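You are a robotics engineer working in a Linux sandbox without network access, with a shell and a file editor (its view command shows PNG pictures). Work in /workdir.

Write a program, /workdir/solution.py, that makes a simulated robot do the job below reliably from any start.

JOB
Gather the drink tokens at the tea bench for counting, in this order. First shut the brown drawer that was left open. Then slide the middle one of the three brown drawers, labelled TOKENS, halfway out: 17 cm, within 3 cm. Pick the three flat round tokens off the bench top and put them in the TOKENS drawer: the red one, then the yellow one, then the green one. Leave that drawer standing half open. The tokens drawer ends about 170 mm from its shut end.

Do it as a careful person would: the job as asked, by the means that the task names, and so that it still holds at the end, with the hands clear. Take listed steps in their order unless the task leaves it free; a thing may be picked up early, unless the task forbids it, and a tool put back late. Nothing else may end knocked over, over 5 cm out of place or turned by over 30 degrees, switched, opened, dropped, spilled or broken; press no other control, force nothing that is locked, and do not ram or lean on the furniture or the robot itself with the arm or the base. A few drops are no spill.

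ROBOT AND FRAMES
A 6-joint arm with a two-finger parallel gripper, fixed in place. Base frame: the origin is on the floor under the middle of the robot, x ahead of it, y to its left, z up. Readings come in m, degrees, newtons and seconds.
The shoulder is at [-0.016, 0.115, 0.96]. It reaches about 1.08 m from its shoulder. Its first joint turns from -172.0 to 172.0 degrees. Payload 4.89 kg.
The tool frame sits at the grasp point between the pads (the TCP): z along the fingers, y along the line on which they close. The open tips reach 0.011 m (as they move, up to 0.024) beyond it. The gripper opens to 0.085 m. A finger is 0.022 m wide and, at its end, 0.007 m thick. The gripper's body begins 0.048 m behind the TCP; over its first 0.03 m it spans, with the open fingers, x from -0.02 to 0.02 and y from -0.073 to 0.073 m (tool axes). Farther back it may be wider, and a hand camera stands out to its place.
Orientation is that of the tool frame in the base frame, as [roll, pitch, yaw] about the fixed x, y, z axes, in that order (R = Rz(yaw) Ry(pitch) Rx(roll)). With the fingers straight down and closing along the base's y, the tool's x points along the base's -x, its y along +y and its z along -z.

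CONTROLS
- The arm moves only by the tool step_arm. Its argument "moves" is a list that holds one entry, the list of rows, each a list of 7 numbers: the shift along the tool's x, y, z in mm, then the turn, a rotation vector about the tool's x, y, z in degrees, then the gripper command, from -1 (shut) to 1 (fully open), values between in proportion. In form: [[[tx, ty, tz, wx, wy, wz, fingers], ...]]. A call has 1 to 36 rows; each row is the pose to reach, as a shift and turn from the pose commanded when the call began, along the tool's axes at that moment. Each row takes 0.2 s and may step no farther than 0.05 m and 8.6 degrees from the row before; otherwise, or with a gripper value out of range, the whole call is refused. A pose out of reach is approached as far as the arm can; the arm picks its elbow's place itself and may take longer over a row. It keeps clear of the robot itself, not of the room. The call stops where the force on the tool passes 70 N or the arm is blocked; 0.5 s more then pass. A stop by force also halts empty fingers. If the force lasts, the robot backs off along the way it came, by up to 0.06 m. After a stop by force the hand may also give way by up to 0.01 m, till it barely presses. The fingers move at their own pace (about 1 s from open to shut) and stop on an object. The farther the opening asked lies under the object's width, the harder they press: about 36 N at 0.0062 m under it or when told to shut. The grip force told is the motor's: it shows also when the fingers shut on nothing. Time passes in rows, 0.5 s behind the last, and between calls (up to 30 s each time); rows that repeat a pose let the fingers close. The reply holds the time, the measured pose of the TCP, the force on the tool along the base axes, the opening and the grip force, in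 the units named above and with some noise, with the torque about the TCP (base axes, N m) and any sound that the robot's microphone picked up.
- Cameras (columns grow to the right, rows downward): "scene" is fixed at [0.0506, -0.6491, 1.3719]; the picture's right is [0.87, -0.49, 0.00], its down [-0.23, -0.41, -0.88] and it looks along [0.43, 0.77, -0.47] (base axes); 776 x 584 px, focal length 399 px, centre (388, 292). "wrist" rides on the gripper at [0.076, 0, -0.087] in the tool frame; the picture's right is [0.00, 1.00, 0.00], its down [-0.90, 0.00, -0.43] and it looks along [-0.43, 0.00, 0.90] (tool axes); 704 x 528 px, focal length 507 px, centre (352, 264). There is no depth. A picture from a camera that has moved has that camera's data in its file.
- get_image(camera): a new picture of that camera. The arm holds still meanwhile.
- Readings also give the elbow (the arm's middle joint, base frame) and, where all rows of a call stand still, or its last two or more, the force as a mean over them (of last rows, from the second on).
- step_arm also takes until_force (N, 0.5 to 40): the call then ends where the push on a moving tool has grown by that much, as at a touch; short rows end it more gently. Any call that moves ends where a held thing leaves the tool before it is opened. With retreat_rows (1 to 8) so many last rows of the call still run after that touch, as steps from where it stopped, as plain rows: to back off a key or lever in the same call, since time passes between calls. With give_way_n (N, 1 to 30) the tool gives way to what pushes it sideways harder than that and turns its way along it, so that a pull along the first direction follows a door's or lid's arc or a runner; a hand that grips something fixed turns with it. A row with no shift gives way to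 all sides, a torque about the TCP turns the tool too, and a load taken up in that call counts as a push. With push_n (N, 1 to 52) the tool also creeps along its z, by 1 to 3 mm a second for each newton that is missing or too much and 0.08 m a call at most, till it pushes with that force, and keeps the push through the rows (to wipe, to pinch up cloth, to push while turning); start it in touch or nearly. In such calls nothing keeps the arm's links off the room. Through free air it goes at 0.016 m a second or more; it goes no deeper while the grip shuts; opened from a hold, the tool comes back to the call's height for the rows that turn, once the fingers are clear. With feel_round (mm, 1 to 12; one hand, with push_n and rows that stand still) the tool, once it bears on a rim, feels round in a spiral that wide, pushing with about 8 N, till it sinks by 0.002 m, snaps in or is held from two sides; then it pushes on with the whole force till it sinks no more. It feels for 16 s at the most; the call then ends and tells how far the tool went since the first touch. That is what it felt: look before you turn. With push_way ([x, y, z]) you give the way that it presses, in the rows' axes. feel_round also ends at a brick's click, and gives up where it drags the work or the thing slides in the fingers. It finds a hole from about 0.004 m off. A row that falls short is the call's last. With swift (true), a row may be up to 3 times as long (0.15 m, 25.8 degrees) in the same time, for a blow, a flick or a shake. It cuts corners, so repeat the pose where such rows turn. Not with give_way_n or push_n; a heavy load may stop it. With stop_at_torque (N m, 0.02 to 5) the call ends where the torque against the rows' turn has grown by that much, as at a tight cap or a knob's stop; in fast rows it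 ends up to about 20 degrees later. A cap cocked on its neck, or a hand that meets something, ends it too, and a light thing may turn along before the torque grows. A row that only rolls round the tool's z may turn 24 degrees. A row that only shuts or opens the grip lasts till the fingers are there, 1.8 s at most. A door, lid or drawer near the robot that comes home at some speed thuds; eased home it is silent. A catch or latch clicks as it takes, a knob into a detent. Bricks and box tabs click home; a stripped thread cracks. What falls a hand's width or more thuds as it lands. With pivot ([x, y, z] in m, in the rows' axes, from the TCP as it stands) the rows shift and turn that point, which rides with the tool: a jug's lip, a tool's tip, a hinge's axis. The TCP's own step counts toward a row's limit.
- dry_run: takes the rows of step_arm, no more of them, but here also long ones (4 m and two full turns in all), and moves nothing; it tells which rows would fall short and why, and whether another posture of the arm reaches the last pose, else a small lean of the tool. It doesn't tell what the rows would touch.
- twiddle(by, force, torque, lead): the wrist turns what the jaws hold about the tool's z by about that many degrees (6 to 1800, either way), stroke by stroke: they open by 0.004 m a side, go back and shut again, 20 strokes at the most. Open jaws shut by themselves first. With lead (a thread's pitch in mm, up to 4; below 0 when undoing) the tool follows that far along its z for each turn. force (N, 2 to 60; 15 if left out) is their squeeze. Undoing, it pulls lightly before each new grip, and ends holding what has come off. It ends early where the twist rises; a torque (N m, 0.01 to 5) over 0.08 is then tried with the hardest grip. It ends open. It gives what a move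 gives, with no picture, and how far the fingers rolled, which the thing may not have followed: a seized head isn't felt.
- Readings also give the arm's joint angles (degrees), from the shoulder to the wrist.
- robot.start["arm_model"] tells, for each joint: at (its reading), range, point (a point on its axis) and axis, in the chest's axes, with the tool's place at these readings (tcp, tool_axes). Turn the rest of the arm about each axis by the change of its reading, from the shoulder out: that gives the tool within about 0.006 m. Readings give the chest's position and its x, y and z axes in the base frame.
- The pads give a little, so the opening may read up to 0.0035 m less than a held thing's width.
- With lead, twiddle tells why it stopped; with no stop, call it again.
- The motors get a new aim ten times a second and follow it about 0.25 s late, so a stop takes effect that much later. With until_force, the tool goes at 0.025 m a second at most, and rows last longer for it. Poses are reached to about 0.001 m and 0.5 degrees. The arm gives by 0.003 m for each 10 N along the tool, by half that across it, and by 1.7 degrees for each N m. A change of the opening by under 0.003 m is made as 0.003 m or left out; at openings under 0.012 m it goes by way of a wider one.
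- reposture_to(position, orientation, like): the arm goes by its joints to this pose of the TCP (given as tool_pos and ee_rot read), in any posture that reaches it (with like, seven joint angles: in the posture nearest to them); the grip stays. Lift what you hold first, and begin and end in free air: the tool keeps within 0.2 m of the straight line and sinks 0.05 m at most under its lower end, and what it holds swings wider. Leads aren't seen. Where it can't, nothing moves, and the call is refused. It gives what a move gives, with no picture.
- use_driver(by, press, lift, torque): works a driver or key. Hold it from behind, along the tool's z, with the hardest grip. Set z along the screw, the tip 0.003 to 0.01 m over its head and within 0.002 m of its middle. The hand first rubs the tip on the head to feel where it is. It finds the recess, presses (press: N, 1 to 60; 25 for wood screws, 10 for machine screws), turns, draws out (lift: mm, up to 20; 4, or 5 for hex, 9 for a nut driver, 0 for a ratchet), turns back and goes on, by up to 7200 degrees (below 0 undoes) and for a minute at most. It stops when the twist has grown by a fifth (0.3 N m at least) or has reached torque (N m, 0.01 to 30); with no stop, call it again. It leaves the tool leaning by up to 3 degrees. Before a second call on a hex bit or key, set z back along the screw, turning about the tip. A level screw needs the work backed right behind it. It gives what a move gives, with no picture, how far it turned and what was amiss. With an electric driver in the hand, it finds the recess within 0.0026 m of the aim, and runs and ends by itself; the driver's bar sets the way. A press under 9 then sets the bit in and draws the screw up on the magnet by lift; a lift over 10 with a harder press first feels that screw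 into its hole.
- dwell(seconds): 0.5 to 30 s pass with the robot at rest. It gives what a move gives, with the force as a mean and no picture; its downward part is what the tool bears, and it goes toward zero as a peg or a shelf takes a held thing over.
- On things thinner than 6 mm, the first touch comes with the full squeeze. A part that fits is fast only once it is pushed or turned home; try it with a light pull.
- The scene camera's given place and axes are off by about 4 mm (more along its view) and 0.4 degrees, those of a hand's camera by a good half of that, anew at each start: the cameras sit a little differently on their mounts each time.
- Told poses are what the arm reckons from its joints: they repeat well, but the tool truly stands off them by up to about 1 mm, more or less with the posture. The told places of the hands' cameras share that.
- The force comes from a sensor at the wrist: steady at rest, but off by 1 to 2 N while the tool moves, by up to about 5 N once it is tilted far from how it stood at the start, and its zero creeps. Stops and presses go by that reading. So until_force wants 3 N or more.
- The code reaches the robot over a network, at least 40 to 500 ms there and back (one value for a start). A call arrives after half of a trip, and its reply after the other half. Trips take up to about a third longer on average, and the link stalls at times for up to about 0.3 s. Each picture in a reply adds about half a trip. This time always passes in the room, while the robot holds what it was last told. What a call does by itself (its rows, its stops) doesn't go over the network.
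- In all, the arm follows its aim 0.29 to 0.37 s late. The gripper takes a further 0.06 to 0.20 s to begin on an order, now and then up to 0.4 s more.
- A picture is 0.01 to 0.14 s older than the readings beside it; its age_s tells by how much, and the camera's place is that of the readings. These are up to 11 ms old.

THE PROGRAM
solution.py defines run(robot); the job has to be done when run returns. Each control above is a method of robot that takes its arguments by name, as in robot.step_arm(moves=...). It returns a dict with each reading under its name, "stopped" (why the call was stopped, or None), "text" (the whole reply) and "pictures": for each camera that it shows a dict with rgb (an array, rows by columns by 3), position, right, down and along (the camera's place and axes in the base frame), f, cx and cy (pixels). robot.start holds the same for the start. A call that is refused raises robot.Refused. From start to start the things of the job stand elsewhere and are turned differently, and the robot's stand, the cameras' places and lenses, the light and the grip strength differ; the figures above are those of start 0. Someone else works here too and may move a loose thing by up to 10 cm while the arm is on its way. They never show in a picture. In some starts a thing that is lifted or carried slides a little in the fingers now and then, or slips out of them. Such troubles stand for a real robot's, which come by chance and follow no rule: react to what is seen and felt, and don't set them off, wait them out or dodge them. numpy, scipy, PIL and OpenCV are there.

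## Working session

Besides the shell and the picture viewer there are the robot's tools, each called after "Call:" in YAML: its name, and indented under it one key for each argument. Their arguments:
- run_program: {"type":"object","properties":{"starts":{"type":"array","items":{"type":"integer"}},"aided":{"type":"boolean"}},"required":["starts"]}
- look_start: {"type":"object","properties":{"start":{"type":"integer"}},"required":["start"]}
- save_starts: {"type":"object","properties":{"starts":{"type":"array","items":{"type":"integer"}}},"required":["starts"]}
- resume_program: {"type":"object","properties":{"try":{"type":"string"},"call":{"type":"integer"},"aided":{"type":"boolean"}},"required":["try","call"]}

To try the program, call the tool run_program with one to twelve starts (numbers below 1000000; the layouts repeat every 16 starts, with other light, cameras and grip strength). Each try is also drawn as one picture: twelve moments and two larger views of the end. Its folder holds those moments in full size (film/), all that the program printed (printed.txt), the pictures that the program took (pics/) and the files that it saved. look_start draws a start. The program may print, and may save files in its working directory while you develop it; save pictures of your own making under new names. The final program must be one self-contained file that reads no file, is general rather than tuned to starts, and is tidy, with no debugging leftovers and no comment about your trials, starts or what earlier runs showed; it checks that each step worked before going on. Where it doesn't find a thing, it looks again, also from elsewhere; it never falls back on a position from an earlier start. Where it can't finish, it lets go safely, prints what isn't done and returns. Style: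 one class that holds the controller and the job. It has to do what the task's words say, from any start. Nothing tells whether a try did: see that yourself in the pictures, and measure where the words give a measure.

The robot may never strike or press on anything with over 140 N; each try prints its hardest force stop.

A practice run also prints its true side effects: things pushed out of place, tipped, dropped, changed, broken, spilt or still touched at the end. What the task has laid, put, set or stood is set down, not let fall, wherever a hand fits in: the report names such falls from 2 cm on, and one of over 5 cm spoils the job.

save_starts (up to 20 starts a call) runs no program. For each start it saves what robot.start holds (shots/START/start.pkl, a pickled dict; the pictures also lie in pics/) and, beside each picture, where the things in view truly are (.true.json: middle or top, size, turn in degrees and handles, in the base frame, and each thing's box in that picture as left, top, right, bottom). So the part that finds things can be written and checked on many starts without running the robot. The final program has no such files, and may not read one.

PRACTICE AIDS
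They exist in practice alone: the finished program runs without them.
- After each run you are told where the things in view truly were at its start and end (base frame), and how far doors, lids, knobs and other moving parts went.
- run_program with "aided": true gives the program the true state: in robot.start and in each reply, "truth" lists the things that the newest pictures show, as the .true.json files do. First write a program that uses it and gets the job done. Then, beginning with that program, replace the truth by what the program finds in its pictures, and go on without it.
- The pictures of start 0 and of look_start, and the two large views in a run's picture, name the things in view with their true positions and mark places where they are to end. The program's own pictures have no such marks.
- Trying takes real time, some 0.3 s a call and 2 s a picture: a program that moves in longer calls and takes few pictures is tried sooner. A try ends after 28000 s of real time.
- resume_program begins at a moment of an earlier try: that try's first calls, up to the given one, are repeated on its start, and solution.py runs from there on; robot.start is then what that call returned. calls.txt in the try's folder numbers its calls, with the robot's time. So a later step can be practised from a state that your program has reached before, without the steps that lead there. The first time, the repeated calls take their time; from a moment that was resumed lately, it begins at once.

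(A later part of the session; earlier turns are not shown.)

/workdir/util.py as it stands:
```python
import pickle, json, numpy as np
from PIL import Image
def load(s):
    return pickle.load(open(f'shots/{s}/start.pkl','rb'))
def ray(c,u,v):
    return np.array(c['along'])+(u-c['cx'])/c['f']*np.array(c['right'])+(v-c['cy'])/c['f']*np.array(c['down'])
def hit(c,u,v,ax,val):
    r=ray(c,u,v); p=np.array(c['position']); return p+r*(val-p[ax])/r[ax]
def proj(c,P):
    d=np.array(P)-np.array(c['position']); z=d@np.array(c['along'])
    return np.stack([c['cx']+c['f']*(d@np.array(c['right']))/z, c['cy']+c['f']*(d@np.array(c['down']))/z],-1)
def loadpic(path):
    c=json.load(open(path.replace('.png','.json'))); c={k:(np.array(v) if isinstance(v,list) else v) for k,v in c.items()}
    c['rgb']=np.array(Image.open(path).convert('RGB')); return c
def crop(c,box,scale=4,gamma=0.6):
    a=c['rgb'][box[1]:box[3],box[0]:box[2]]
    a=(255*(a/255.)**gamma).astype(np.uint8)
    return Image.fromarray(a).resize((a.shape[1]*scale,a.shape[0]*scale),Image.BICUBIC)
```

Call:
run_program:
  starts: [16,17,19,20,21,22,23,24,25,26,27,31]

```text
start 16: the program ran to its end; ended at 197 s after 112 calls; force stops 0; side effects: none; picture: runs/011_start16/film.png
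truly, at the start (base frame, m): spoons drawer middle [0.728, 0.321, 0.764], slid to 0.15 (shut 0.0, open 0.336); tokens drawer middle [0.878, -0.13, 0.764], slid to 0.0 (shut 0.0, open 0.336); drink token middle [0.728, 0.024, 0.922], turned -49.0 degrees; drink token middle [0.778, -0.129, 0.922], turned -89.0 degrees; drink token middle [0.831, -0.313, 0.922], turned -77.0 degrees
truly, at the end (base frame, m): spoons drawer middle [0.878, 0.321, 0.764], slid to 0.0 (shut 0.0, open 0.336); tokens drawer middle [0.689, -0.13, 0.764], slid to 0.1895 (shut 0.0, open 0.336); drink token middle [0.614, -0.086, 0.727], turned 7.0 degrees; inside of the tokens drawer top [0.734, -0.13, 0.725], turned 0.0 degrees; drink token middle [0.616, 0.022, 0.727], turned -26.0 degrees; drink token middle [0.616, -0.19, 0.727], turned -3.0 degrees; drink token middle [0.636, -0.125, 0.727], turned 1.0 degrees; drink token middle [0.631, -0.16, 0.727], turned -102.0 degrees; drink token middle [0.678, -0.121, 0.727], turned -106.0 degrees; drink token middle [0.677, -0.163, 0.727], turned 139.0 degrees; drink token middle [0.633, -0.052, 0.727], turned -178.0 degrees; drink token middle [0.675, -0.05, 0.727], turned 146.0 degrees; drink token middle [0.632, -0.228, 0.727], turned -54.0 degrees; drink token middle [0.717, -0.116, 0.727], turned -119.0 degrees; drink token middle [0.718, -0.161, 0.727], turned 174.0 degrees; drink token middle [0.674, -0.227, 0.727], turned -104.0 degrees
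truly, parts that move: spoons drawer slides from 0 (shut) to 336 (open) mm: 150 at the start, -0 to 150.1 on the way, 0 at the end; tokens drawer slides from 0 (shut) to 336 (open) mm: 0 at the start, 0 to 189.5 on the way, 189.5 at the end; coffee cupboard door turns from 0 (shut) to 110 (open) degrees: 0 at the start, 0 to 0 on the way, 0 at the end; tea cupboard door turns from 0 (shut) to 110 (open) degrees: 0 at the start, 0 to 0 on the way, 0 at the end; matches drawer slides from 0 (shut) to 336 (open) mm: 0 at the start, 0 to 0 on the way, 0 at the end
Done. The TOKENS drawer stands 189 mm open.

start 17: the program ran to its end; ended at 185 s after 126 calls; force stops 0; side effects: none; picture: runs/011_start17/film.png
truly, at the start (base frame, m): spoons drawer middle [0.678, 0.221, 0.764], slid to 0.15 (shut 0.0, open 0.336); tokens drawer middle [0.828, -0.23, 0.764], slid to 0.0 (shut 0.0, open 0.336); drink token middle [0.718, -0.044, 0.922], turned -25.0 degrees; drink token middle [0.778, -0.183, 0.922], turned -79.0 degrees; drink token middle [0.668, -0.385, 0.922], turned -122.0 degrees; teaspoon middle [0.655, 0.069, 0.729], turned -1.0 degrees; teaspoon middle [0.656, 0.114, 0.729], turned 4.0 degrees; teaspoon middle [0.653, 0.155, 0.729], turned -3.0 degrees
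truly, at the end (base frame, m): spoons drawer middle [0.828, 0.221, 0.764], slid to 0.0 (shut 0.0, open 0.336); tokens drawer middle [0.64, -0.23, 0.764], slid to 0.1877 (shut 0.0, open 0.336); drink token middle [0.562, -0.186, 0.727], turned 30.0 degrees; inside of the tokens drawer top [0.686, -0.23, 0.725], turned 0.0 degrees; drink token middle [0.561, -0.295, 0.727], turned -2.0 degrees; drink token middle [0.563, -0.127, 0.727], turned -40.0 degrees; drink token middle [0.585, -0.222, 0.727], turned 1.0 degrees; drink token middle [0.583, -0.26, 0.727], turned -102.0 degrees; drink token middle [0.629, -0.221, 0.727], turned -106.0 degrees; drink token middle [0.629, -0.263, 0.727], turned 139.0 degrees; drink token middle [0.585, -0.152, 0.727], turned -178.0 degrees; drink token middle [0.586, -0.33, 0.727], turned -55.0 degrees; drink token middle [0.627, -0.15, 0.727], turned 146.0 degrees; drink token middle [0.669, -0.216, 0.727], turned -119.0 degrees; drink token middle [0.669, -0.261, 0.727], turned 174.0 degrees; drink token middle [0.626, -0.327, 0.727], turned -104.0 degrees
truly, parts that move: spoons drawer slides from 0 (shut) to 336 (open) mm: 150 at the start, -0 to 150 on the way, 0 at the end; tokens drawer slides from 0 (shut) to 336 (open) mm: 0 at the start, 0 to 187.8 on the way, 187.7 at the end; coffee cupboard door turns from 0 (shut) to 110 (open) degrees: 0 at the start, 0 to 0 on the way, 0 at the end; tea cupboard door turns from 0 (shut) to 110 (open) degrees: 0 at the start, 0 to 0 on the way, 0 at the end; matches drawer slides from 0 (shut) to 336 (open) mm: 0 at the start, 0 to 0 on the way, 0 at the end
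Done. The TOKENS drawer stands 188 mm open.

start 19: the program ran to its end; ended at 204 s after 112 calls; force stops 0; side effects: none; picture: runs/011_start19/film.png
truly, at the start (base frame, m): spoons drawer middle [0.678, 0.271, 0.764], slid to 0.15 (shut 0.0, open 0.336); tokens drawer middle [0.828, -0.18, 0.764], slid to 0.0 (shut 0.0, open 0.336); drink token middle [0.677, 0.015, 0.922], turned 85.0 degrees; drink token middle [0.684, -0.163, 0.922], turned -175.0 degrees; drink token middle [0.756, -0.295, 0.922], turned -19.0 degrees
truly, at the end (base frame, m): spoons drawer middle [0.828, 0.271, 0.764], slid to 0.0 (shut 0.0, open 0.336); tokens drawer middle [0.64, -0.18, 0.764], slid to 0.1884 (shut 0.0, open 0.336); drink token middle [0.561, -0.143, 0.727], turned 137.0 degrees; inside of the tokens drawer top [0.685, -0.18, 0.725], turned 0.0 degrees; drink token middle [0.562, -0.251, 0.727], turned -107.0 degrees; drink token middle [0.558, -0.042, 0.727], turned 57.0 degrees; drink token middle [0.583, -0.171, 0.727], turned 1.0 degrees; drink token middle [0.582, -0.21, 0.727], turned -102.0 degrees; drink token middle [0.629, -0.171, 0.727], turned -106.0 degrees; drink token middle [0.628, -0.213, 0.727], turned 139.0 degrees; drink token middle [0.584, -0.102, 0.727], turned -178.0 degrees; drink token middle [0.583, -0.277, 0.727], turned -54.0 degrees; drink token middle [0.626, -0.1, 0.727], turned 146.0 degrees; drink token middle [0.668, -0.166, 0.727], turned -119.0 degrees; drink token middle [0.669, -0.211, 0.727], turned 174.0 degrees; drink token middle [0.625, -0.277, 0.727], turned -104.0 degrees
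truly, parts that move: spoons drawer slides from 0 (shut) to 336 (open) mm: 150 at the start, -0 to 150.5 on the way, 0 at the end; tokens drawer slides from 0 (shut) to 336 (open) mm: 0 at the start, 0 to 188.4 on the way, 188.4 at the end; coffee cupboard door turns from 0 (shut) to 110 (open) degrees: 0 at the start, 0 to 0 on the way, 0 at the end; tea cupboard door turns from 0 (shut) to 110 (open) degrees: 0 at the start, 0 to 0 on the way, 0 at the end; matches drawer slides from 0 (shut) to 336 (open) mm: 0 at the start, 0 to 0 on the way, 0 at the end
Done. The TOKENS drawer stands 188 mm open.

start 20: the program ran to its end; ended at 180 s after 121 calls; force stops 0; side effects: coffee token was dropped, not set down; drink token was let fall 18 cm into its place; picture: runs/011_start20/film.png
truly, at the start (base frame, m): spoons drawer middle [0.728, 0.221, 0.764], slid to 0.15 (shut 0.0, open 0.336); tokens drawer middle [0.878, -0.23, 0.764], slid to 0.0 (shut 0.0, open 0.336); drink token middle [0.825, -0.034, 0.922], turned -137.0 degrees; drink token middle [0.766, -0.23, 0.922], turned 175.0 degrees; drink token middle [0.801, -0.45, 0.922], turned -104.0 degrees
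truly, at the end (base frame, m): spoons drawer middle [0.878, 0.221, 0.764], slid to 0.0 (shut 0.0, open 0.336); tokens drawer middle [0.69, -0.23, 0.764], slid to 0.1879 (shut 0.0, open 0.336); drink token middle [0.614, -0.187, 0.727], turned -80.0 degrees; inside of the tokens drawer top [0.735, -0.23, 0.725], turned 0.0 degrees; drink token middle [0.583, -0.237, 0.727], turned -42.0 degrees; drink token middle [0.614, -0.314, 0.727], turned 8.0 degrees; drink token middle [0.634, -0.221, 0.727], turned 1.0 degrees; drink token middle [0.633, -0.26, 0.727], turned -102.0 degrees; drink token middle [0.679, -0.221, 0.727], turned -106.0 degrees; drink token middle [0.679, -0.263, 0.727], turned 139.0 degrees; drink token middle [0.635, -0.152, 0.727], turned -178.0 degrees; drink token middle [0.677, -0.15, 0.727], turned 146.0 degrees; drink token middle [0.719, -0.216, 0.727], turned -119.0 degrees; drink token middle [0.719, -0.261, 0.727], turned 174.0 degrees; drink token middle [0.685, -0.325, 0.727], turned -78.0 degrees; drink token middle [0.638, -0.106, 0.727], turned 24.0 degrees
truly, parts that move: spoons drawer slides from 0 (shut) to 336 (open) mm: 150 at the start, 0 to 150.5 on the way, 0 at the end; tokens drawer slides from 0 (shut) to 336 (open) mm: 0 at the start, 0 to 187.9 on the way, 187.9 at the end; coffee cupboard door turns from 0 (shut) to 110 (open) degrees: 0 at the start, 0 to 0 on the way, 0 at the end; tea cupboard door turns from 0 (shut) to 110 (open) degrees: 0 at the start, 0 to 0 on the way, 0 at the end; matches drawer slides from 0 (shut) to 336 (open) mm: 0 at the start, 0 to 0 on the way, 0 at the end
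The yellow token slipped out on its way into the drawer.
The green token slipped while over the bench.
Done. The TOKENS drawer stands 188 mm open.

start 21: the program ran to its end; ended at 183 s after 119 calls; force stops 0; side effects: none; picture: runs/011_start21/film.png
truly, at the start (base frame, m): spoons drawer middle [0.678, 0.271, 0.764], slid to 0.15 (shut 0.0, open 0.336); tokens drawer middle [0.828, -0.18, 0.764], slid to 0.0 (shut 0.0, open 0.336); drink token middle [0.764, 0.002, 0.922], turned 79.0 degrees; drink token middle [0.685, -0.18, 0.922], turned -8.0 degrees; drink token middle [0.674, -0.365, 0.922], turned 50.0 degrees
truly, at the end (base frame, m): spoons drawer middle [0.828, 0.271, 0.764], slid to -0.0 (shut 0.0, open 0.336); tokens drawer middle [0.641, -0.18, 0.764], slid to 0.1866 (shut 0.0, open 0.336); drink token middle [0.565, -0.132, 0.727], turned 135.0 degrees; inside of the tokens drawer top [0.687, -0.18, 0.725], turned 0.0 degrees; drink token middle [0.564, -0.242, 0.727], turned 64.0 degrees; drink token middle [0.563, -0.074, 0.727], turned 135.0 degrees; drink token middle [0.586, -0.172, 0.727], turned 1.0 degrees; drink token middle [0.584, -0.21, 0.727], turned -102.0 degrees; drink token middle [0.631, -0.171, 0.727], turned -106.0 degrees; drink token middle [0.63, -0.213, 0.727], turned 139.0 degrees; drink token middle [0.586, -0.102, 0.727], turned -178.0 degrees; drink token middle [0.628, -0.1, 0.727], turned 146.0 degrees; drink token middle [0.588, -0.281, 0.727], turned -54.0 degrees; drink token middle [0.67, -0.166, 0.727], turned -119.0 degrees; drink token middle [0.67, -0.211, 0.727], turned 174.0 degrees; drink token middle [0.627, -0.277, 0.727], turned -104.0 degrees
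truly, parts that move: spoons drawer slides from 0 (shut) to 336 (open) mm: 150 at the start, -0 to 150 on the way, -0 at the end; tokens drawer slides from 0 (shut) to 336 (open) mm: 0 at the start, 0 to 186.7 on the way, 186.6 at the end; coffee cupboard door turns from 0 (shut) to 110 (open) degrees: 0 at the start, 0 to 0 on the way, 0 at the end; tea cupboard door turns from 0 (shut) to 110 (open) degrees: 0 at the start, 0 to 0 on the way, 0 at the end; matches drawer slides from 0 (shut) to 336 (open) mm: 0 at the start, 0 to 0 on the way, 0 at the end
Done. The TOKENS drawer stands 187 mm open.

start 22: the program ran to its end; ended at 179 s after 112 calls; force stops 0; side effects: none; picture: runs/011_start22/film.png
truly, at the start (base frame, m): spoons drawer middle [0.778, 0.321, 0.764], slid to 0.15 (shut 0.0, open 0.336); tokens drawer middle [0.928, -0.13, 0.764], slid to 0.0 (shut 0.0, open 0.336); drink token middle [0.778, 0.024, 0.922], turned -147.0 degrees; drink token middle [0.834, -0.086, 0.922], turned 57.0 degrees; drink token middle [0.865, -0.297, 0.922], turned -67.0 degrees
truly, at the end (base frame, m): spoons drawer middle [0.928, 0.321, 0.764], slid to 0.0 (shut 0.0, open 0.336); tokens drawer middle [0.74, -0.13, 0.764], slid to 0.188 (shut 0.0, open 0.336); drink token middle [0.666, -0.083, 0.727], turned -96.0 degrees; inside of the tokens drawer top [0.785, -0.13, 0.725], turned 0.0 degrees; drink token middle [0.665, -0.192, 0.727], turned 118.0 degrees; drink token middle [0.665, 0.021, 0.727], turned 9.0 degrees; drink token middle [0.687, -0.125, 0.727], turned 1.0 degrees; drink token middle [0.683, -0.16, 0.727], turned -102.0 degrees; drink token middle [0.729, -0.121, 0.727], turned -106.0 degrees; drink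 token middle [0.729, -0.163, 0.727], turned 139.0 degrees; drink token middle [0.685, -0.052, 0.727], turned -178.0 degrees; drink token middle [0.683, -0.227, 0.727], turned -54.0 degrees; drink token middle [0.727, -0.05, 0.727], turned 146.0 degrees; drink token middle [0.768, -0.116, 0.727], turned -119.0 degrees; drink token middle [0.769, -0.161, 0.727], turned 174.0 degrees; drink token middle [0.726, -0.227, 0.727], turned -104.0 degrees
truly, parts that move: spoons drawer slides from 0 (shut) to 336 (open) mm: 150 at the start, -0 to 150.4 on the way, 0 at the end; tokens drawer slides from 0 (shut) to 336 (open) mm: 0 at the start, 0 to 188 on the way, 188 at the end; coffee cupboard door turns from 0 (shut) to 110 (open) degrees: 0 at the start, 0 to 0 on the way, 0 at the end; tea cupboard door turns from 0 (shut) to 110 (open) degrees: 0 at the start, 0 to 0 on the way, 0 at the end; matches drawer slides from 0 (shut) to 336 (open) mm: 0 at the start, 0 to 0 on the way, 0 at the end
Done. The TOKENS drawer stands 188 mm open.

start 23: the program ran to its end; ended at 170 s after 113 calls; force stops 0; side effects: none; picture: runs/011_start23/film.png
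truly, at the start (base frame, m): spoons drawer middle [0.678, 0.271, 0.764], slid to 0.15 (shut 0.0, open 0.336); tokens drawer middle [0.828, -0.18, 0.764], slid to 0.0 (shut 0.0, open 0.336); drink token middle [0.694, 0.004, 0.922], turned 50.0 degrees; drink token middle [0.758, -0.128, 0.922], turned 40.0 degrees; drink token middle [0.707, -0.303, 0.922], turned 86.0 degrees
truly, at the end (base frame, m): spoons drawer middle [0.828, 0.271, 0.764], slid to -0.0 (shut 0.0, open 0.336); tokens drawer middle [0.639, -0.18, 0.764], slid to 0.1891 (shut 0.0, open 0.336); drink token middle [0.563, -0.14, 0.727], turned 101.0 degrees; inside of the tokens drawer top [0.684, -0.18, 0.725], turned 0.0 degrees; drink token middle [0.566, -0.031, 0.727], turned 102.0 degrees; drink token middle [0.565, -0.247, 0.727], turned 166.0 degrees; drink token middle [0.583, -0.171, 0.727], turned 1.0 degrees; drink token middle [0.581, -0.21, 0.727], turned -102.0 degrees; drink token middle [0.628, -0.171, 0.727], turned -106.0 degrees; drink token middle [0.628, -0.213, 0.727], turned 139.0 degrees; drink token middle [0.584, -0.102, 0.727], turned -178.0 degrees; drink token middle [0.582, -0.277, 0.727], turned -54.0 degrees; drink token middle [0.625, -0.1, 0.727], turned 146.0 degrees; drink token middle [0.667, -0.166, 0.727], turned -119.0 degrees; drink token middle [0.668, -0.211, 0.727], turned 174.0 degrees; drink token middle [0.624, -0.277, 0.727], turned -104.0 degrees
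truly, parts that move: spoons drawer slides from 0 (shut) to 336 (open) mm: 150 at the start, 0 to 151.5 on the way, -0 at the end; tokens drawer slides from 0 (shut) to 336 (open) mm: 0 at the start, 0 to 189.2 on the way, 189.1 at the end; coffee cupboard door turns from 0 (shut) to 110 (open) degrees: 0 at the start, 0 to 0 on the way, 0 at the end; tea cupboard door turns from 0 (shut) to 110 (open) degrees: 0 at the start, 0 to 0 on the way, 0 at the end; matches drawer slides from 0 (shut) to 336 (open) mm: 0 at the start, 0 to 0 on the way, 0 at the end
Done. The TOKENS drawer stands 189 mm open.

start 24: the program ran to its end; ended at 172 s after 121 calls; force stops 0; side effects: juice token was dropped, not set down; drink token was let fall 20 cm into its place; picture: runs/011_start24/film.png
truly, at the start (base frame, m): spoons drawer middle [0.728, 0.221, 0.764], slid to 0.15 (shut 0.0, open 0.336); tokens drawer middle [0.878, -0.23, 0.764], slid to 0.0 (shut 0.0, open 0.336); drink token middle [0.782, -0.089, 0.922], turned 46.0 degrees; drink token middle [0.787, -0.182, 0.922], turned 130.0 degrees; drink token middle [0.832, -0.418, 0.922], turned 88.0 degrees
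truly, at the end (base frame, m): spoons drawer middle [0.878, 0.221, 0.764], slid to -0.0 (shut 0.0, open 0.336); tokens drawer middle [0.692, -0.23, 0.764], slid to 0.1863 (shut 0.0, open 0.336); drink token middle [0.615, -0.182, 0.727], turned 107.0 degrees; inside of the tokens drawer top [0.737, -0.23, 0.725], turned 0.0 degrees; drink token middle [0.614, -0.292, 0.727], turned -103.0 degrees; drink token middle [0.593, -0.082, 0.727], turned 166.0 degrees; drink token middle [0.637, -0.223, 0.727], turned 0.0 degrees; drink token middle [0.634, -0.26, 0.727], turned -102.0 degrees; drink token middle [0.681, -0.221, 0.727], turned -106.0 degrees; drink token middle [0.68, -0.263, 0.727], turned 139.0 degrees; drink token middle [0.636, -0.152, 0.727], turned -178.0 degrees; drink token middle [0.678, -0.15, 0.727], turned 146.0 degrees; drink token middle [0.637, -0.33, 0.727], turned -54.0 degrees; drink token middle [0.72, -0.216, 0.727], turned -119.0 degrees; drink token middle [0.721, -0.261, 0.727], turned 174.0 degrees; drink token middle [0.677, -0.327, 0.727], turned -104.0 degrees
truly, parts that move: spoons drawer slides from 0 (shut) to 336 (open) mm: 150 at the start, -0 to 150 on the way, -0 at the end; tokens drawer slides from 0 (shut) to 336 (open) mm: 0 at the start, 0 to 186.6 on the way, 186.3 at the end; coffee cupboard door turns from 0 (shut) to 110 (open) degrees: 0 at the start, 0 to 0 on the way, 0 at the end; tea cupboard door turns from 0 (shut) to 110 (open) degrees: 0 at the start, 0 to 0 on the way, 0 at the end; matches drawer slides from 0 (shut) to 336 (open) mm: 0 at the start, 0 to 0 on the way, 0 at the end
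The yellow token slipped while over the bench.
The green token slipped out on its way into the drawer.
Done. The TOKENS drawer stands 186 mm open.

start 25: the program ran to its end; ended at 193 s after 139 calls; force stops 0; side effects: none; picture: runs/011_start25/film.png
truly, at the start (base frame, m): spoons drawer middle [0.778, 0.271, 0.764], slid to 0.15 (shut 0.0, open 0.336); tokens drawer middle [0.928, -0.18, 0.764], slid to 0.0 (shut 0.0, open 0.336); drink token middle [0.792, -0.014, 0.922], turned 148.0 degrees; drink token middle [0.896, -0.159, 0.922], turned -30.0 degrees; drink token middle [0.826, -0.341, 0.922], turned -180.0 degrees
truly, at the end (base frame, m): spoons drawer middle [0.928, 0.271, 0.764], slid to -0.0 (shut 0.0, open 0.336); tokens drawer middle [0.74, -0.18, 0.764], slid to 0.1886 (shut 0.0, open 0.336); drink token middle [0.663, -0.135, 0.727], turned -155.0 degrees; inside of the tokens drawer top [0.785, -0.18, 0.725], turned 0.0 degrees; drink token middle [0.663, -0.243, 0.727], turned 37.0 degrees; drink token middle [0.664, -0.031, 0.727], turned -74.0 degrees; drink token middle [0.686, -0.173, 0.727], turned 1.0 degrees; drink token middle [0.682, -0.21, 0.727], turned -102.0 degrees; drink token middle [0.729, -0.171, 0.727], turned -106.0 degrees; drink token middle [0.728, -0.213, 0.727], turned 139.0 degrees; drink token middle [0.684, -0.102, 0.727], turned -178.0 degrees; drink token middle [0.726, -0.1, 0.727], turned 146.0 degrees; drink token middle [0.685, -0.281, 0.727], turned -55.0 degrees; drink token middle [0.768, -0.166, 0.727], turned -119.0 degrees; drink token middle [0.768, -0.211, 0.727], turned 174.0 degrees; drink token middle [0.725, -0.277, 0.727], turned -104.0 degrees
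truly, parts that move: spoons drawer slides from 0 (shut) to 336 (open) mm: 150 at the start, -0 to 150 on the way, -0 at the end; tokens drawer slides from 0 (shut) to 336 (open) mm: 0 at the start, 0 to 188.7 on the way, 188.6 at the end; coffee cupboard door turns from 0 (shut) to 110 (open) degrees: 0 at the start, 0 to 0 on the way, 0 at the end; tea cupboard door turns from 0 (shut) to 110 (open) degrees: 0 at the start, 0 to 0 on the way, 0 at the end; matches drawer slides from 0 (shut) to 336 (open) mm: 0 at the start, 0 to 0 on the way, 0 at the end
The green token slipped while over the bench.
Done. The TOKENS drawer stands 188 mm open.

start 26: the program ran to its end; ended at 198 s after 126 calls; force stops 0; side effects: none; picture: runs/011_start26/film.png
truly, at the start (base frame, m): spoons drawer middle [0.728, 0.271, 0.764], slid to 0.15 (shut 0.0, open 0.336); tokens drawer middle [0.878, -0.18, 0.764], slid to 0.0 (shut 0.0, open 0.336); drink token middle [0.781, -0.008, 0.922], turned 177.0 degrees; drink token middle [0.796, -0.142, 0.922], turned -104.0 degrees; drink token middle [0.821, -0.373, 0.922], turned 29.0 degrees; teaspoon middle [0.705, 0.119, 0.729], turned -1.0 degrees; teaspoon middle [0.706, 0.164, 0.729], turned 4.0 degrees; teaspoon middle [0.703, 0.205, 0.729], turned -3.0 degrees; tea glass middle [1.01, -0.23, 0.966], turned 150.0 degrees
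truly, at the end (base frame, m): spoons drawer middle [0.878, 0.271, 0.764], slid to 0.0 (shut 0.0, open 0.336); tokens drawer middle [0.689, -0.18, 0.764], slid to 0.1894 (shut 0.0, open 0.336); drink token middle [0.612, -0.14, 0.727], turned -127.0 degrees; inside of the tokens drawer top [0.734, -0.18, 0.725], turned 0.0 degrees; drink token middle [0.612, -0.034, 0.727], turned -23.0 degrees; drink token middle [0.613, -0.245, 0.727], turned 108.0 degrees; drink token middle [0.632, -0.171, 0.727], turned 1.0 degrees; drink token middle [0.631, -0.21, 0.727], turned -102.0 degrees; drink token middle [0.678, -0.171, 0.727], turned -106.0 degrees; drink token middle [0.677, -0.213, 0.727], turned 139.0 degrees; drink token middle [0.633, -0.102, 0.727], turned -178.0 degrees; drink token middle [0.632, -0.277, 0.727], turned -54.0 degrees; drink token middle [0.675, -0.1, 0.727], turned 146.0 degrees; drink token middle [0.717, -0.166, 0.727], turned -119.0 degrees; drink token middle [0.718, -0.211, 0.727], turned 174.0 degrees; drink token middle [0.674, -0.277, 0.727], turned -104.0 degrees
truly, parts that move: spoons drawer slides from 0 (shut) to 336 (open) mm: 150 at the start, -0 to 151 on the way, 0 at the end; tokens drawer slides from 0 (shut) to 336 (open) mm: 0 at the start, 0 to 189.4 on the way, 189.4 at the end; coffee cupboard door turns from 0 (shut) to 110 (open) degrees: 0 at the start, 0 to 0 on the way, 0 at the end; tea cupboard door turns from 0 (shut) to 110 (open) degrees: 0 at the start, 0 to 0 on the way, 0 at the end; matches drawer slides from 0 (shut) to 336 (open) mm: 0 at the start, 0 to 0 on the way, 0 at the end
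The yellow token slipped while over the bench.
Done. The TOKENS drawer stands 188 mm open.

start 27: the program ran to its end; ended at 184 s after 126 calls; force stops 0; side effects: none; picture: runs/011_start27/film.png
truly, at the start (base frame, m): spoons drawer middle [0.778, 0.271, 0.764], slid to 0.15 (shut 0.0, open 0.336); tokens drawer middle [0.928, -0.18, 0.764], slid to 0.0 (shut 0.0, open 0.336); drink token middle [0.841, 0.016, 0.922], turned -25.0 degrees; drink token middle [0.84, -0.19, 0.922], turned -119.0 degrees; drink token middle [0.771, -0.349, 0.922], turned 107.0 degrees
truly, at the end (base frame, m): spoons drawer middle [0.928, 0.271, 0.764], slid to 0.0 (shut 0.0, open 0.336); tokens drawer middle [0.74, -0.18, 0.764], slid to 0.1882 (shut 0.0, open 0.336); drink token middle [0.664, -0.136, 0.727], turned 29.0 degrees; inside of the tokens drawer top [0.785, -0.18, 0.725], turned 0.0 degrees; drink token middle [0.664, -0.031, 0.727], turned -50.0 degrees; drink token middle [0.664, -0.241, 0.727], turned -116.0 degrees; drink token middle [0.686, -0.173, 0.727], turned 1.0 degrees; drink token middle [0.682, -0.21, 0.727], turned -102.0 degrees; drink token middle [0.729, -0.171, 0.727], turned -106.0 degrees; drink token middle [0.728, -0.213, 0.727], turned 139.0 degrees; drink token middle [0.685, -0.102, 0.727], turned -178.0 degrees; drink token middle [0.726, -0.1, 0.727], turned 146.0 degrees; drink token middle [0.685, -0.281, 0.727], turned -55.0 degrees; drink token middle [0.768, -0.166, 0.727], turned -119.0 degrees; drink token middle [0.769, -0.211, 0.727], turned 174.0 degrees; drink token middle [0.725, -0.277, 0.727], turned -104.0 degrees
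truly, parts that move: spoons drawer slides from 0 (shut) to 336 (open) mm: 150 at the start, -0 to 150.4 on the way, 0 at the end; tokens drawer slides from 0 (shut) to 336 (open) mm: 0 at the start, 0 to 188.4 on the way, 188.2 at the end; coffee cupboard door turns from 0 (shut) to 110 (open) degrees: 0 at the start, 0 to 0 on the way, 0 at the end; tea cupboard door turns from 0 (shut) to 110 (open) degrees: 0 at the start, 0 to 0 on the way, 0 at the end; matches drawer slides from 0 (shut) to 336 (open) mm: 0 at the start, 0 to 0 on the way, 0 at the end
The green token slipped while over the bench.
Done. The TOKENS drawer stands 188 mm open.

start 31: the program ran to its end; ended at 186 s after 116 calls; force stops 0; side effects: none; picture: runs/011_start31/film.png
truly, at the start (base frame, m): spoons drawer middle [0.778, 0.321, 0.764], slid to 0.15 (shut 0.0, open 0.336); tokens drawer middle [0.928, -0.13, 0.764], slid to 0.0 (shut 0.0, open 0.336); drink token middle [0.783, 0.103, 0.922], turned 86.0 degrees; drink token middle [0.768, -0.127, 0.922], turned -121.0 degrees; drink token middle [0.881, -0.25, 0.922], turned -94.0 degrees
truly, at the end (base frame, m): spoons drawer middle [0.928, 0.321, 0.764], slid to 0.0 (shut 0.0, open 0.336); tokens drawer middle [0.74, -0.13, 0.764], slid to 0.1882 (shut 0.0, open 0.336); drink token middle [0.664, -0.089, 0.727], turned 136.0 degrees; inside of the tokens drawer top [0.785, -0.13, 0.725], turned 0.0 degrees; drink token middle [0.664, -0.198, 0.727], turned -58.0 degrees; drink token middle [0.664, 0.015, 0.727], turned -25.0 degrees; drink token middle [0.684, -0.121, 0.727], turned 1.0 degrees; drink token middle [0.682, -0.16, 0.727], turned -102.0 degrees; drink token middle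 [0.729, -0.121, 0.727], turned -106.0 degrees; drink token middle [0.728, -0.163, 0.727], turned 139.0 degrees; drink token middle [0.684, -0.052, 0.727], turned -178.0 degrees; drink token middle [0.683, -0.227, 0.727], turned -54.0 degrees; drink token middle [0.726, -0.05, 0.727], turned 146.0 degrees; drink token middle [0.768, -0.116, 0.727], turned -119.0 degrees; drink token middle [0.769, -0.161, 0.727], turned 174.0 degrees; drink token middle [0.725, -0.227, 0.727], turned -104.0 degrees
truly, parts that move: spoons drawer slides from 0 (shut) to 336 (open) mm: 150 at the start, 0 to 150.8 on the way, 0 at the end; tokens drawer slides from 0 (shut) to 336 (open) mm: 0 at the start, 0 to 188.2 on the way, 188.2 at the end; coffee cupboard door turns from 0 (shut) to 110 (open) degrees: 0 at the start, 0 to 0 on the way, 0 at the end; tea cupboard door turns from 0 (shut) to 110 (open) degrees: 0 at the start, 0 to 0 on the way, 0 at the end; matches drawer slides from 0 (shut) to 336 (open) mm: 0 at the start, 0 to 0 on the way, 0 at the end
Done. The TOKENS drawer stands 188 mm open.
```

```bash
cd /workdir && for s in 20 24 25 26 27; do echo == $s; grep -B5 -A6 "held thing left" runs/011_start$s/log.txt | cut -c1-200; done; grep -c dry runs/011_*/log.txt
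```

```text
== 20
         token yellow [75.7, 0.2] [0.7663, -0.2318, 0.9216]
 109.9 pinch<pick<stow 1  [75.8, 0.7, 22.3] [179.9, 0.1, 163.0] F [0.5, 0.2, 0.1] gap 0.0525 
 111.5 fingers<pinch<pick 1  [75.2, 0.5, 24.5] [-179.9, 0.2, 163.0] F [-0.7, 0.5, 4.1] gap 0.0312 
 112.9 pinch<pick<stow 3  [74.9, 0.7, 36.4] [-180.0, 0.2, 162.9] F [0.3, 0.1, -0.3] gap 0.0312 
 115.8 carry_to_edge<stow 10  [35.1, -65.5, 37.8] [173.4, -6.3, -133.7] F [0.0, 1.2, -0.5] gap 0.0312 
 118.2 set_down<stow 9  [-78.8, -65.4, -33.0] [173.4, -6.2, -133.7] F [0.4, -0.1, 0.5] gap 0.0 stopped in row 9: the held thing left the tool;  heard: thud
 119.4 rise<climb_out<set_down 2  [-78.9, -65.4, 38.3] [173.5, -6.2, -133.7] F [-0.2, 0.7, -0.2] gap 0.0 
 120.4 rise<view_drawer<view_drawer 1  [-78.8, -65.1, 59.4] [173.5, -6.2, -133.7] F [-0.4, 0.1, -0.5] gap 0.0 
 122.6 view_drawer<view_drawer<stow 7  [-79.2, -0.6, 100.6] [179.9, -10.2, -179.9] F [-0.4, -0.2, -0.3] gap 0.0853 
       pic view_drawer<view_drawer<stow 
         handle [-180.2, -0.6, -157.8]
         opening 0.1878 bias -0.002410781511338028 origin [0.6906, -0.2319, 0.9194] yaw -0.02 lane -0.084
--
       pic sight_token<sight_token<pinch 
         token green [109.6, -219.5] [0.8002, -0.4515, 0.9214]
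 132.7 pinch<pick<stow 1  [109.2, -219.7, 22.3] [-180.0, 0.1, 150.4] F [0.3, -0.4, -0.3] gap 0.0525 
 134.3 fingers<pinch<pick 1  [109.4, -219.9, 24.1] [-179.9, 0.1, 150.4] F [-0.5, 0.3, 3.0] gap 0.0317 
 135.8 pinch<pick<stow 3  [109.5, -219.8, 36.6] [-179.9, 0.1, 150.4] F [0.2, 0.0, -0.3] gap 0.0317 
 138.3 carry_to_edge<stow 11  [49.9, -112.3, 37.8] [175.5, -5.6, -149.3] F [-0.1, -0.2, 0.0] gap 0.0 stopped in row 9: the held thing left the tool; 
 139.3 rise<find_token<pick 1  [50.0, -112.3, 59.8] [175.5, -5.6, -149.3] F [0.2, 0.2, -0.1] gap 0.0 
 141.9 find_token<pick<stow 8  [2.0, -90.8, 121.5] [-179.9, 0.0, 155.0] F [0.0, 0.6, 0.1] gap 0.0853 
       pic sight_token<sight_token<find_token 
         token green [63.0, -143.3] [0.7536, -0.3753, 0.9214]
 143.8 pick<stow 3  [62.7, -143.7, 40.8] [179.8, 0.0, 153.5] F [0.2, 0.0, 0.3] gap 0.0525 
       pic sight_token<sight_token<pick 
== 24
       pic sight_token<sight_token<pinch 
         token yellow [97.2, 48.5] [0.7878, -0.1799, 0.9216]
 105.6 pinch<pick<stow 1  [97.1, 48.6, 22.4] [-179.8, 0.3, 167.1] F [-0.5, 0.1, -0.5] gap 0.0519 
 107.3 fingers<pinch<pick 1  [96.6, 48.9, 24.2] [-179.9, 0.3, 167.1] F [-0.1, 0.6, 3.8] gap 0.0316 
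 108.6 pinch<pick<stow 3  [96.4, 48.9, 36.5] [-179.9, 0.3, 167.1] F [-0.6, 0.2, -0.8] gap 0.0316 
 111.3 carry_to_edge<stow 9  [35.1, -65.8, 37.9] [173.2, -6.1, -133.4] F [-0.1, 0.4, -0.3] gap 0.02 stopped in row 9: the held thing left the tool; 
 112.2 rise<find_token<pick 1  [35.4, -65.5, 59.6] [173.3, -6.1, -133.5] F [-0.3, 0.0, -1.0] gap 0.0 
 115.1 find_token<pick<stow 10  [-15.3, -47.1, 121.8] [179.8, 0.0, 157.8] F [-0.5, 0.2, -0.2] gap 0.0848 
       pic sight_token<sight_token<find_token 
         token yellow [41.5, -48.0] [0.7319, -0.2763, 0.9216]
 116.9 pick<stow 3  [41.6, -47.9, 40.7] [-179.8, -0.1, 159.3] F [-0.5, 0.0, -0.5] gap 0.0519 
       pic sight_token<sight_token<pick 
--
         token green [142.3, -187.0] [0.8323, -0.4155, 0.9219]
 158.3 pinch<pick<stow 1  [140.9, -187.4, 22.3] [-179.9, 0.1, 153.5] F [0.3, 0.3, -0.3] gap 0.0524 
 159.9 fingers<pinch<pick 1  [140.8, -187.3, 24.3] [-179.9, 0.2, 153.5] F [0.1, 0.3, 2.6] gap 0.0312 
 161.2 pinch<pick<stow 3  [140.6, -187.3, 36.5] [-179.9, 0.1, 153.5] F [0.1, 0.5, -0.8] gap 0.0312 
 164.3 carry_to_edge<stow 12  [35.5, 147.5, 37.2] [173.4, -6.2, -134.0] F [0.3, -0.5, -0.4] gap 0.0308 
 166.2 set_down<stow 9  [-78.3, 147.0, 10.0] [173.8, -6.3, -133.7] F [0.1, -0.1, 0.3] gap 0.0 stopped in row 7: the held thing left the tool;  heard: thud
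 167.1 rise<climb_out<set_down 1  [-78.8, 147.1, 38.7] [173.9, -6.3, -133.7] F [0.2, -0.2, -0.4] gap 0.0 
 168.0 rise<view_drawer<view_drawer 1  [-79.0, 147.1, 60.0] [173.9, -6.3, -133.7] F [0.3, 0.4, -0.5] gap 0.0 
 170.1 view_drawer<view_drawer<stow 7  [-80.0, -0.5, 99.8] [-179.9, -9.9, 179.6] F [0.3, 0.2, -0.4] gap 0.0848 
       pic view_drawer<view_drawer<stow 
         handle [-178.1, -1.4, -160.6]
         opening 0.1865 bias -0.0016254451861961172 origin [0.6905, -0.2282, 0.9195] yaw -0.13 lane 0.101
== 25
       pic sight_token<sight_token<pinch 
         token green [86.1, -161.3] [0.8266, -0.3403, 0.921]
 145.3 pinch<pick<stow 1  [85.6, -161.9, 22.2] [-179.8, 0.3, 157.2] F [1.6, -0.4, 0.4] gap 0.0525 
 146.9 fingers<pinch<pick 1  [85.2, -161.9, 24.3] [180.0, 0.4, 157.2] F [0.8, -0.6, 3.0] gap 0.0312 
 148.2 pinch<pick<stow 3  [85.1, -161.8, 36.1] [180.0, 0.4, 157.2] F [0.5, -0.2, -0.6] gap 0.0312 
 150.7 carry_to_edge<stow 11  [39.3, 113.9, 38.2] [174.6, -6.3, -140.5] F [-0.1, -1.0, 0.0] gap 0.0 stopped in row 10: the held thing left the tool;
 151.7 rise<find_token<pick 1  [39.0, 114.0, 59.9] [174.4, -6.2, -140.5] F [0.3, -0.3, -0.3] gap 0.0 
 153.9 find_token<pick<stow 7  [-13.4, 118.4, 120.8] [-179.9, 0.0, 175.4] F [0.9, -0.5, 0.0] gap 0.0848 
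       pic sight_token<sight_token<find_token 
         token green None None
 156.0 find_token<pick<stow 4  [-1.0, 0.1, 211.3] [180.0, 5.2, 179.9] F [0.8, 0.0, -0.3] gap 0.0848 
       pic sight_token<sight_token<find_token 
== 26
       pic sight_token<sight_token<pinch 
         token yellow [107.9, 36.2] [0.798, -0.1433, 0.9211]
 112.9 pinch<pick<stow 1  [107.9, 35.6, 22.0] [-179.9, 0.0, 169.6] F [0.0, 0.2, 0.8] gap 0.052 
 114.5 fingers<pinch<pick 1  [108.1, 36.3, 24.0] [-180.0, 0.1, 169.6] F [-0.4, 0.6, 3.2] gap 0.0315 
 115.9 pinch<pick<stow 3  [108.2, 36.4, 36.7] [-180.0, 0.1, 169.6] F [-0.9, -0.3, 0.4] gap 0.0315 
 118.1 carry_to_edge<stow 9  [47.6, 126.4, 38.1] [175.0, -5.6, -143.6] F [-1.1, -0.6, 0.7] gap 0.0 stopped in row 8: the held thing left the tool; 
 119.2 rise<find_token<pick 1  [47.8, 126.7, 59.4] [174.9, -5.6, -143.7] F [-0.6, -0.7, -0.2] gap 0.0 
 121.3 find_token<pick<stow 6  [-5.7, 130.0, 121.5] [-179.9, -0.1, 175.9] F [-0.5, 0.3, 0.6] gap 0.0849 
       pic sight_token<sight_token<find_token 
         token yellow [77.1, 80.2] [0.7671, -0.0993, 0.9211]
 123.6 pick<stow 4  [77.5, 80.2, 41.5] [-180.0, 0.1, 172.8] F [0.2, -0.8, -1.3] gap 0.052 
       pic sight_token<sight_token<pick 
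== 27
       pic sight_token<sight_token<pinch 
         token green [29.1, -170.0] [0.7697, -0.3491, 0.9215]
 139.1 pinch<pick<stow 1  [29.0, -170.5, 22.5] [179.9, 0.1, 155.5] F [-0.5, 0.7, 0.4] gap 0.052 
 140.8 fingers<pinch<pick 1  [28.9, -170.6, 24.3] [-180.0, 0.2, 155.5] F [-0.8, 1.5, 2.6] gap 0.0313 
 142.1 pinch<pick<stow 3  [28.7, -170.4, 36.2] [-180.0, 0.1, 155.5] F [0.0, 0.5, 0.3] gap 0.0313 
 144.9 carry_to_edge<stow 11  [35.0, -63.5, 38.3] [173.5, -6.7, -133.5] F [-0.9, 1.0, 0.5] gap 0.0 stopped in row 11: the held thing left the tool;
 145.8 rise<find_token<pick 1  [35.0, -63.0, 59.6] [173.5, -6.7, -133.5] F [-0.6, 0.9, 0.0] gap 0.0 
 148.6 find_token<pick<stow 10  [-16.1, -48.8, 121.9] [179.9, 0.1, 162.3] F [0.4, 1.1, 0.5] gap 0.0852 
       pic sight_token<sight_token<find_token 
         token green [28.3, -76.6] [0.7689, -0.2557, 0.9214]
 150.2 pick<stow 3  [28.0, -76.8, 40.6] [179.9, -0.1, 162.0] F [-0.8, 0.8, 0.5] gap 0.0524 
       pic sight_token<sight_token<pick 
runs/011_start16/log.txt:0
runs/011_start17/log.txt:0
runs/011_start19/log.txt:0
runs/011_start20/log.txt:0
runs/011_start21/log.txt:0
runs/011_start22/log.txt:0
runs/011_start23/log.txt:0
runs/011_start24/log.txt:0
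runs/011_start25/log.txt:0
runs/011_start26/log.txt:0
runs/011_start27/log.txt:0
runs/011_start31/log.txt:0
```

```bash
cd /workdir && for s in 16 17 19 20 21 22 23 24 25 26 27 31; do echo -n "$s: "; awk '/fingers<pinch/{printf " | "} /fingers<pinch|carry_to_edge|set_down<stow/{for(i=1;i<=NF;i++) if($i=="gap") printf "%.1f ", $(i+1)*1000}' runs/011_start$s/log.txt; echo; done; cat ex7.py | head -80; cat hand.py | head -60
```

```text
16:  | 31.6 31.6 31.6 31.6 31.6 31.6 40.8 40.8  | 31.2 31.2 31.2 31.2 31.2 31.2 40.8 40.8  | 31.6 31.6 31.6 31.6 31.6 31.6 40.8 40.8 
17:  | 31.6 31.6 31.6 31.6 31.6 31.6 41.3 41.3  | 31.6 31.6 31.6 31.6 31.6 31.6 41.3 41.3  | 31.6 30.8 30.8 30.8 30.8 30.8 41.6 41.3 
19:  | 31.2 31.2 31.2 31.2 31.2 31.2 40.8 40.8  | 31.5 31.5 31.5 31.5 31.5 31.5 40.8 40.8  | 31.5 31.5 31.5 31.5 31.5 31.5 40.8 40.8 
20:  | 31.2 31.2 31.2 31.2 31.2 31.2 40.8 40.8  | 31.2 31.2 0.0  | 31.7 0.0  | 31.7 31.7 31.7 31.7 31.7 31.7 40.8 40.8 
21:  | 31.2 31.2 31.2 31.2 31.2 31.2 40.8 40.8  | 31.2 31.2 31.2 31.2 31.2 31.2 40.8 40.8  | 31.2 31.2 31.2 31.2 31.2 31.2 40.8 40.8 
22:  | 31.3 31.3 31.3 31.3 31.3 31.3 40.8 40.8  | 31.3 31.3 31.3 31.3 31.3 31.3 40.8 40.8  | 31.3 31.3 31.3 31.3 31.3 31.3 40.8 40.8 
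23:  | 31.6 31.6 31.6 31.6 31.6 31.6 40.8 41.2  | 31.6 31.6 31.6 31.6 31.6 31.6 40.8 41.2  | 31.6 31.6 31.6 31.6 31.6 31.6 41.2 41.2 
24:  | 31.6 31.6 31.6 31.6 31.6 31.6 41.2 41.2  | 31.6 20.0  | 31.6 31.6 31.6 31.6 31.6 31.6 41.2 41.2  | 31.2 30.8 0.0 
25:  | 31.5 31.5 31.5 31.5 31.5 31.5 41.3 41.3  | 31.5 31.5 31.5 31.5 31.5 31.5 41.3 41.3  | 31.2 0.0  | 31.5 31.5 31.5 31.5 31.5 31.5 41.3 41.3 
26:  | 31.5 31.5 31.5 31.5 31.5 31.5 41.2 41.2  | 31.5 0.0  | 31.5 31.5 31.5 31.5 31.5 31.5 41.2 41.2  | 31.5 31.5 31.5 31.5 31.5 31.5 41.2 41.2 
27:  | 31.3 31.3 31.3 31.3 31.3 31.3 41.1 41.1  | 31.6 31.6 31.6 31.6 31.6 31.6 41.1 41.1  | 31.3 0.0  | 31.3 31.3 31.3 31.3 31.3 31.3 40.8 41.1 
31:  | 31.1 31.1 31.1 31.1 31.1 31.1 41.3 41.3  | 31.5 31.5 31.5 31.5 31.5 31.5 41.3 41.3  | 31.1 31.1 31.1 31.1 31.1 31.1 41.3 41.3 


def run(robot):
    spy = _Spy(robot); t = spy.job = Logged(spy)
    t.origin = np.array([0.64, -0.18, 0.92]); t.gap = TOKEN_GAP
    def truth(near):
        r = robot.get_image(camera='wrist')
        c = [np.array(x['centre']) - t.origin for x in r['truth'] if x['name'] == 'drink token']
        return min(c, key=lambda c: np.linalg.norm(c - near))
    def rel(tag):
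        p, R = t.pose(); c = truth(p + 0.02 * R[:, 2])
        print(tag, t.reading['clock'], 'rel', np.round((c - p) @ R * 1000, 1), 'at', np.round(c * 1000), t.reading['finger_gap'])
    for attempt in range(4):
        tok = truth(t.under_fingers())
        t.rise(0.042)
        F = t.downward(-30); t.go([(tok + 0.04 * UP, F)], TOKEN_GAP)
        t.go([(tok + 0.03 * UP, F)]); t.feel_along(-0.022 * UP, 4, stride=0.002)
        t.shift(0.0015 * UP); t.fingers(0.0); t.shift(0.014 * UP, stride=0.005); rel('lifted')
        y = tok[1]
        def at(c, R): return (np.array(c) - 0.0215 * R[:, 2], R)
        t.go([at([0.03, y, 0.022], t.downward(a)) for a in (-100, -170)]); rel('turned')
        if not t.holds_token(): continue
        Hs = [t.turn('y', -a) @ t.downward(180) for a in (0, 15, 30, 45, 60, 75, 90)]
        print(robot.dry_run(moves=[t.rows([at([0.03, y, 0.026], H) for H in Hs])])['text'])
        t.go([at([0.03, y, 0.026], H) for H in Hs]); rel('level'); print(t.reading['joint angles'])
        if not t.holds_token():
            t.go([at([0.03, y, 0.05], H) for H in Hs[::-1]] + [at([0.03, y, 0.05], t.downward(-100))]); continue
        t.feel_along(-0.016 * UP, 3, stride=0.001); rel('stood')
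        t.fingers(0.037); rel('open')
        t.shift([0.013, 0, 0], stride=0.004); t.fingers(0.0); rel('regripped')
        t.shift(0.012 * UP, stride=0.005)
        t.go([at([0.04, y, 0.03], H) for H in Hs[::-1]] + [at([0.04, y, 0.02], t.downward(-90)), at([0.04, y, 0.02], t.downward(0))]); rel('upright')
        if t.holds_token(): break
    for k in range(8):
        t.go([([0.05, 0.25 if k % 2 else 0.0, 0.05], t.downward(0))], stride=0.03); rel('carried')
        if not t.holds_token(): break
import numpy as np, itertools
from scipy.spatial.transform import Rotation as Rot
def box(c,h,R=np.eye(3)):
    return np.array([np.array(c)+R@(np.array(s)*h) for s in itertools.product((-1,1),repeat=3)])
def cyl(r,z0,z1,n=24):
    t=np.linspace(0,2*np.pi,n,endpoint=False)
    return np.concatenate([np.c_[r*np.cos(t),r*np.sin(t),np.full(n,z)] for z in (z0,z1)])
def hand(gap):
    """convex parts in tool frame"""
    Z=0.1384
    qs=np.linspace(0,0.8,200); g=2*(0.0132+0.037*np.cos(qs)-0.044*np.sin(qs)+0.018-0.0189-0.0066)
    q=np.interp(-gap,-g,qs)
    K=np.array([0.0306+0.0315*np.cos(q)+0.0038*np.sin(q),0.0549+0.0315*np.sin(q)-0.0038*np.cos(q)-Z])
    F=np.array([0.0132+0.037*np.cos(q)-0.044*np.sin(q)+0.018,0.0609+0.037*np.sin(q)+0.044*np.cos(q)-0.0065-Z])
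    P={}
    t=np.linspace(0,2*np.pi,12,endpoint=False)
    def link(pts,r,hx,s):
        return np.array([[x,s*(p[0]+r*np.cos(a)),p[1]+r*np.sin(a)] for p in pts for a in t for x in (-hx,hx)])
    for s in (-1,1):
        P[f'coupler{s}']=link([K,F+[0.0,0]],0.0065,0.0135,s)
        P[f'driver{s}']=link([K,[0.0306,0.0549-Z]],0.0065,0.008,s)
        P[f'spring{s}']=link([[0.0132,0.0609-Z],F+[-0.018,0.0065]],0.006,0.0195,s)
        P[f'pad{s}']=box([0,s*(gap/2+0.0036),F[1]+0.01352+0.01875],[0.011,0.0036,0.01875])
        P[f'foll{s}']=link([F,F+[-0.018,0.0065],F+[-0.014,0.028]],0.006,0.0135,s)
    P['body']=cyl(0.0375,-0.145,-0.088)
    P['wrist']=cyl(0.039,-0.29,-0.145)
    P['palm']=box([0,0,-0.077],[0.015,0.042,0.012])
    al=np.array([-0.43,0,0.903]); dn=np.array([-0.903,0,-0.43]); Rc=np.c_[[0,1,0],dn,al]
    P['cam']=box(np.array([0.076,0,-0.087])-0.012*al,[0.0125,0.0115,0.012],Rc)
    P['bracket']=np.concatenate([box([0.036,0,-0.122],[0.002,0.005,0.004]),box([0.078,0,-0.101],[0.002,0.005,0.004])])
    P['box']=box([-0.0465,0,-0.097],[0.0105,0.016,0.02])
    P['plug']=box([-0.04,0,-0.168],[0.006,0.005,0.005])
    return P
```

```bash
cd /workdir && python3 -c "
from util import *
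d=load(0); import pprint; pprint.pprint(d['arm_model'],width=200)"; cat runs/011_start20/calls.txt | sed -n 60,90p | cut -c1-150
```

```text
{'at': [33.7, 1.31, 0.0, 88.36, 89.58, 90.01, 33.6],
 'axis': [[0.0, 0.0, 1.0], [-0.5549, 0.8319, 0.0], [0.0, 0.0, 0.0], [-0.5549, 0.8319, 0.0], [0.5549, -0.8319, 0.0], [-0.8319, -0.5549, 0.0016], [-0.0012, -0.0011, -1.0]],
 'point': [[0.06, 0.0, 0.0], [-0.0166, 0.1148, 0.0], [-0.0166, 0.1148, 0.0], [0.0642, 0.0112, 0.4249], [0.3903, 0.2287, 0.4271], [0.3199, 0.3344, 0.4271], [0.4029, 0.3898, 0.3269]],
 'range': [[-170.0, 170.0], [-95.0, 112.0], [0.0, 0.0], [2.0, 164.0], [-66.0, 273.0], [-170.0, 170.0], [-175.0, 175.0]],
 'slides': [False, False, False, False, False, False, False],
 'tcp': [0.4028, 0.3896, 0.1849],
 'tool_axes': [[-1.0, -0.0017, 0.0012], [-0.0017, 1.0, -0.0011], [-0.0012, -0.0011, -1.0]]}
60 90.5 s step_arm
61 96.0 s step_arm
62 97.4 s step_arm
63 98.4 s step_arm
64 100.7 s step_arm
65 100.8 s get_image
66 101.3 s dry_run
67 102.7 s step_arm
68 102.8 s get_image
69 103.2 s dry_run
70 104.6 s step_arm
71 104.7 s get_image
72 106.0 s step_arm
73 108.5 s step_arm
74 108.6 s get_image
75 109.9 s step_arm
76 111.5 s step_arm
77 112.9 s step_arm
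78 115.8 s step_arm
79 118.2 s step_arm
80 119.4 s step_arm
81 120.4 s step_arm
82 122.6 s step_arm
83 122.7 s get_image
84 123.3 s dry_run
85 125.5 s step_arm
86 125.7 s get_image
87 126.0 s dry_run
88 127.4 s step_arm
89 127.5 s get_image
90 128.8 s step_arm
```

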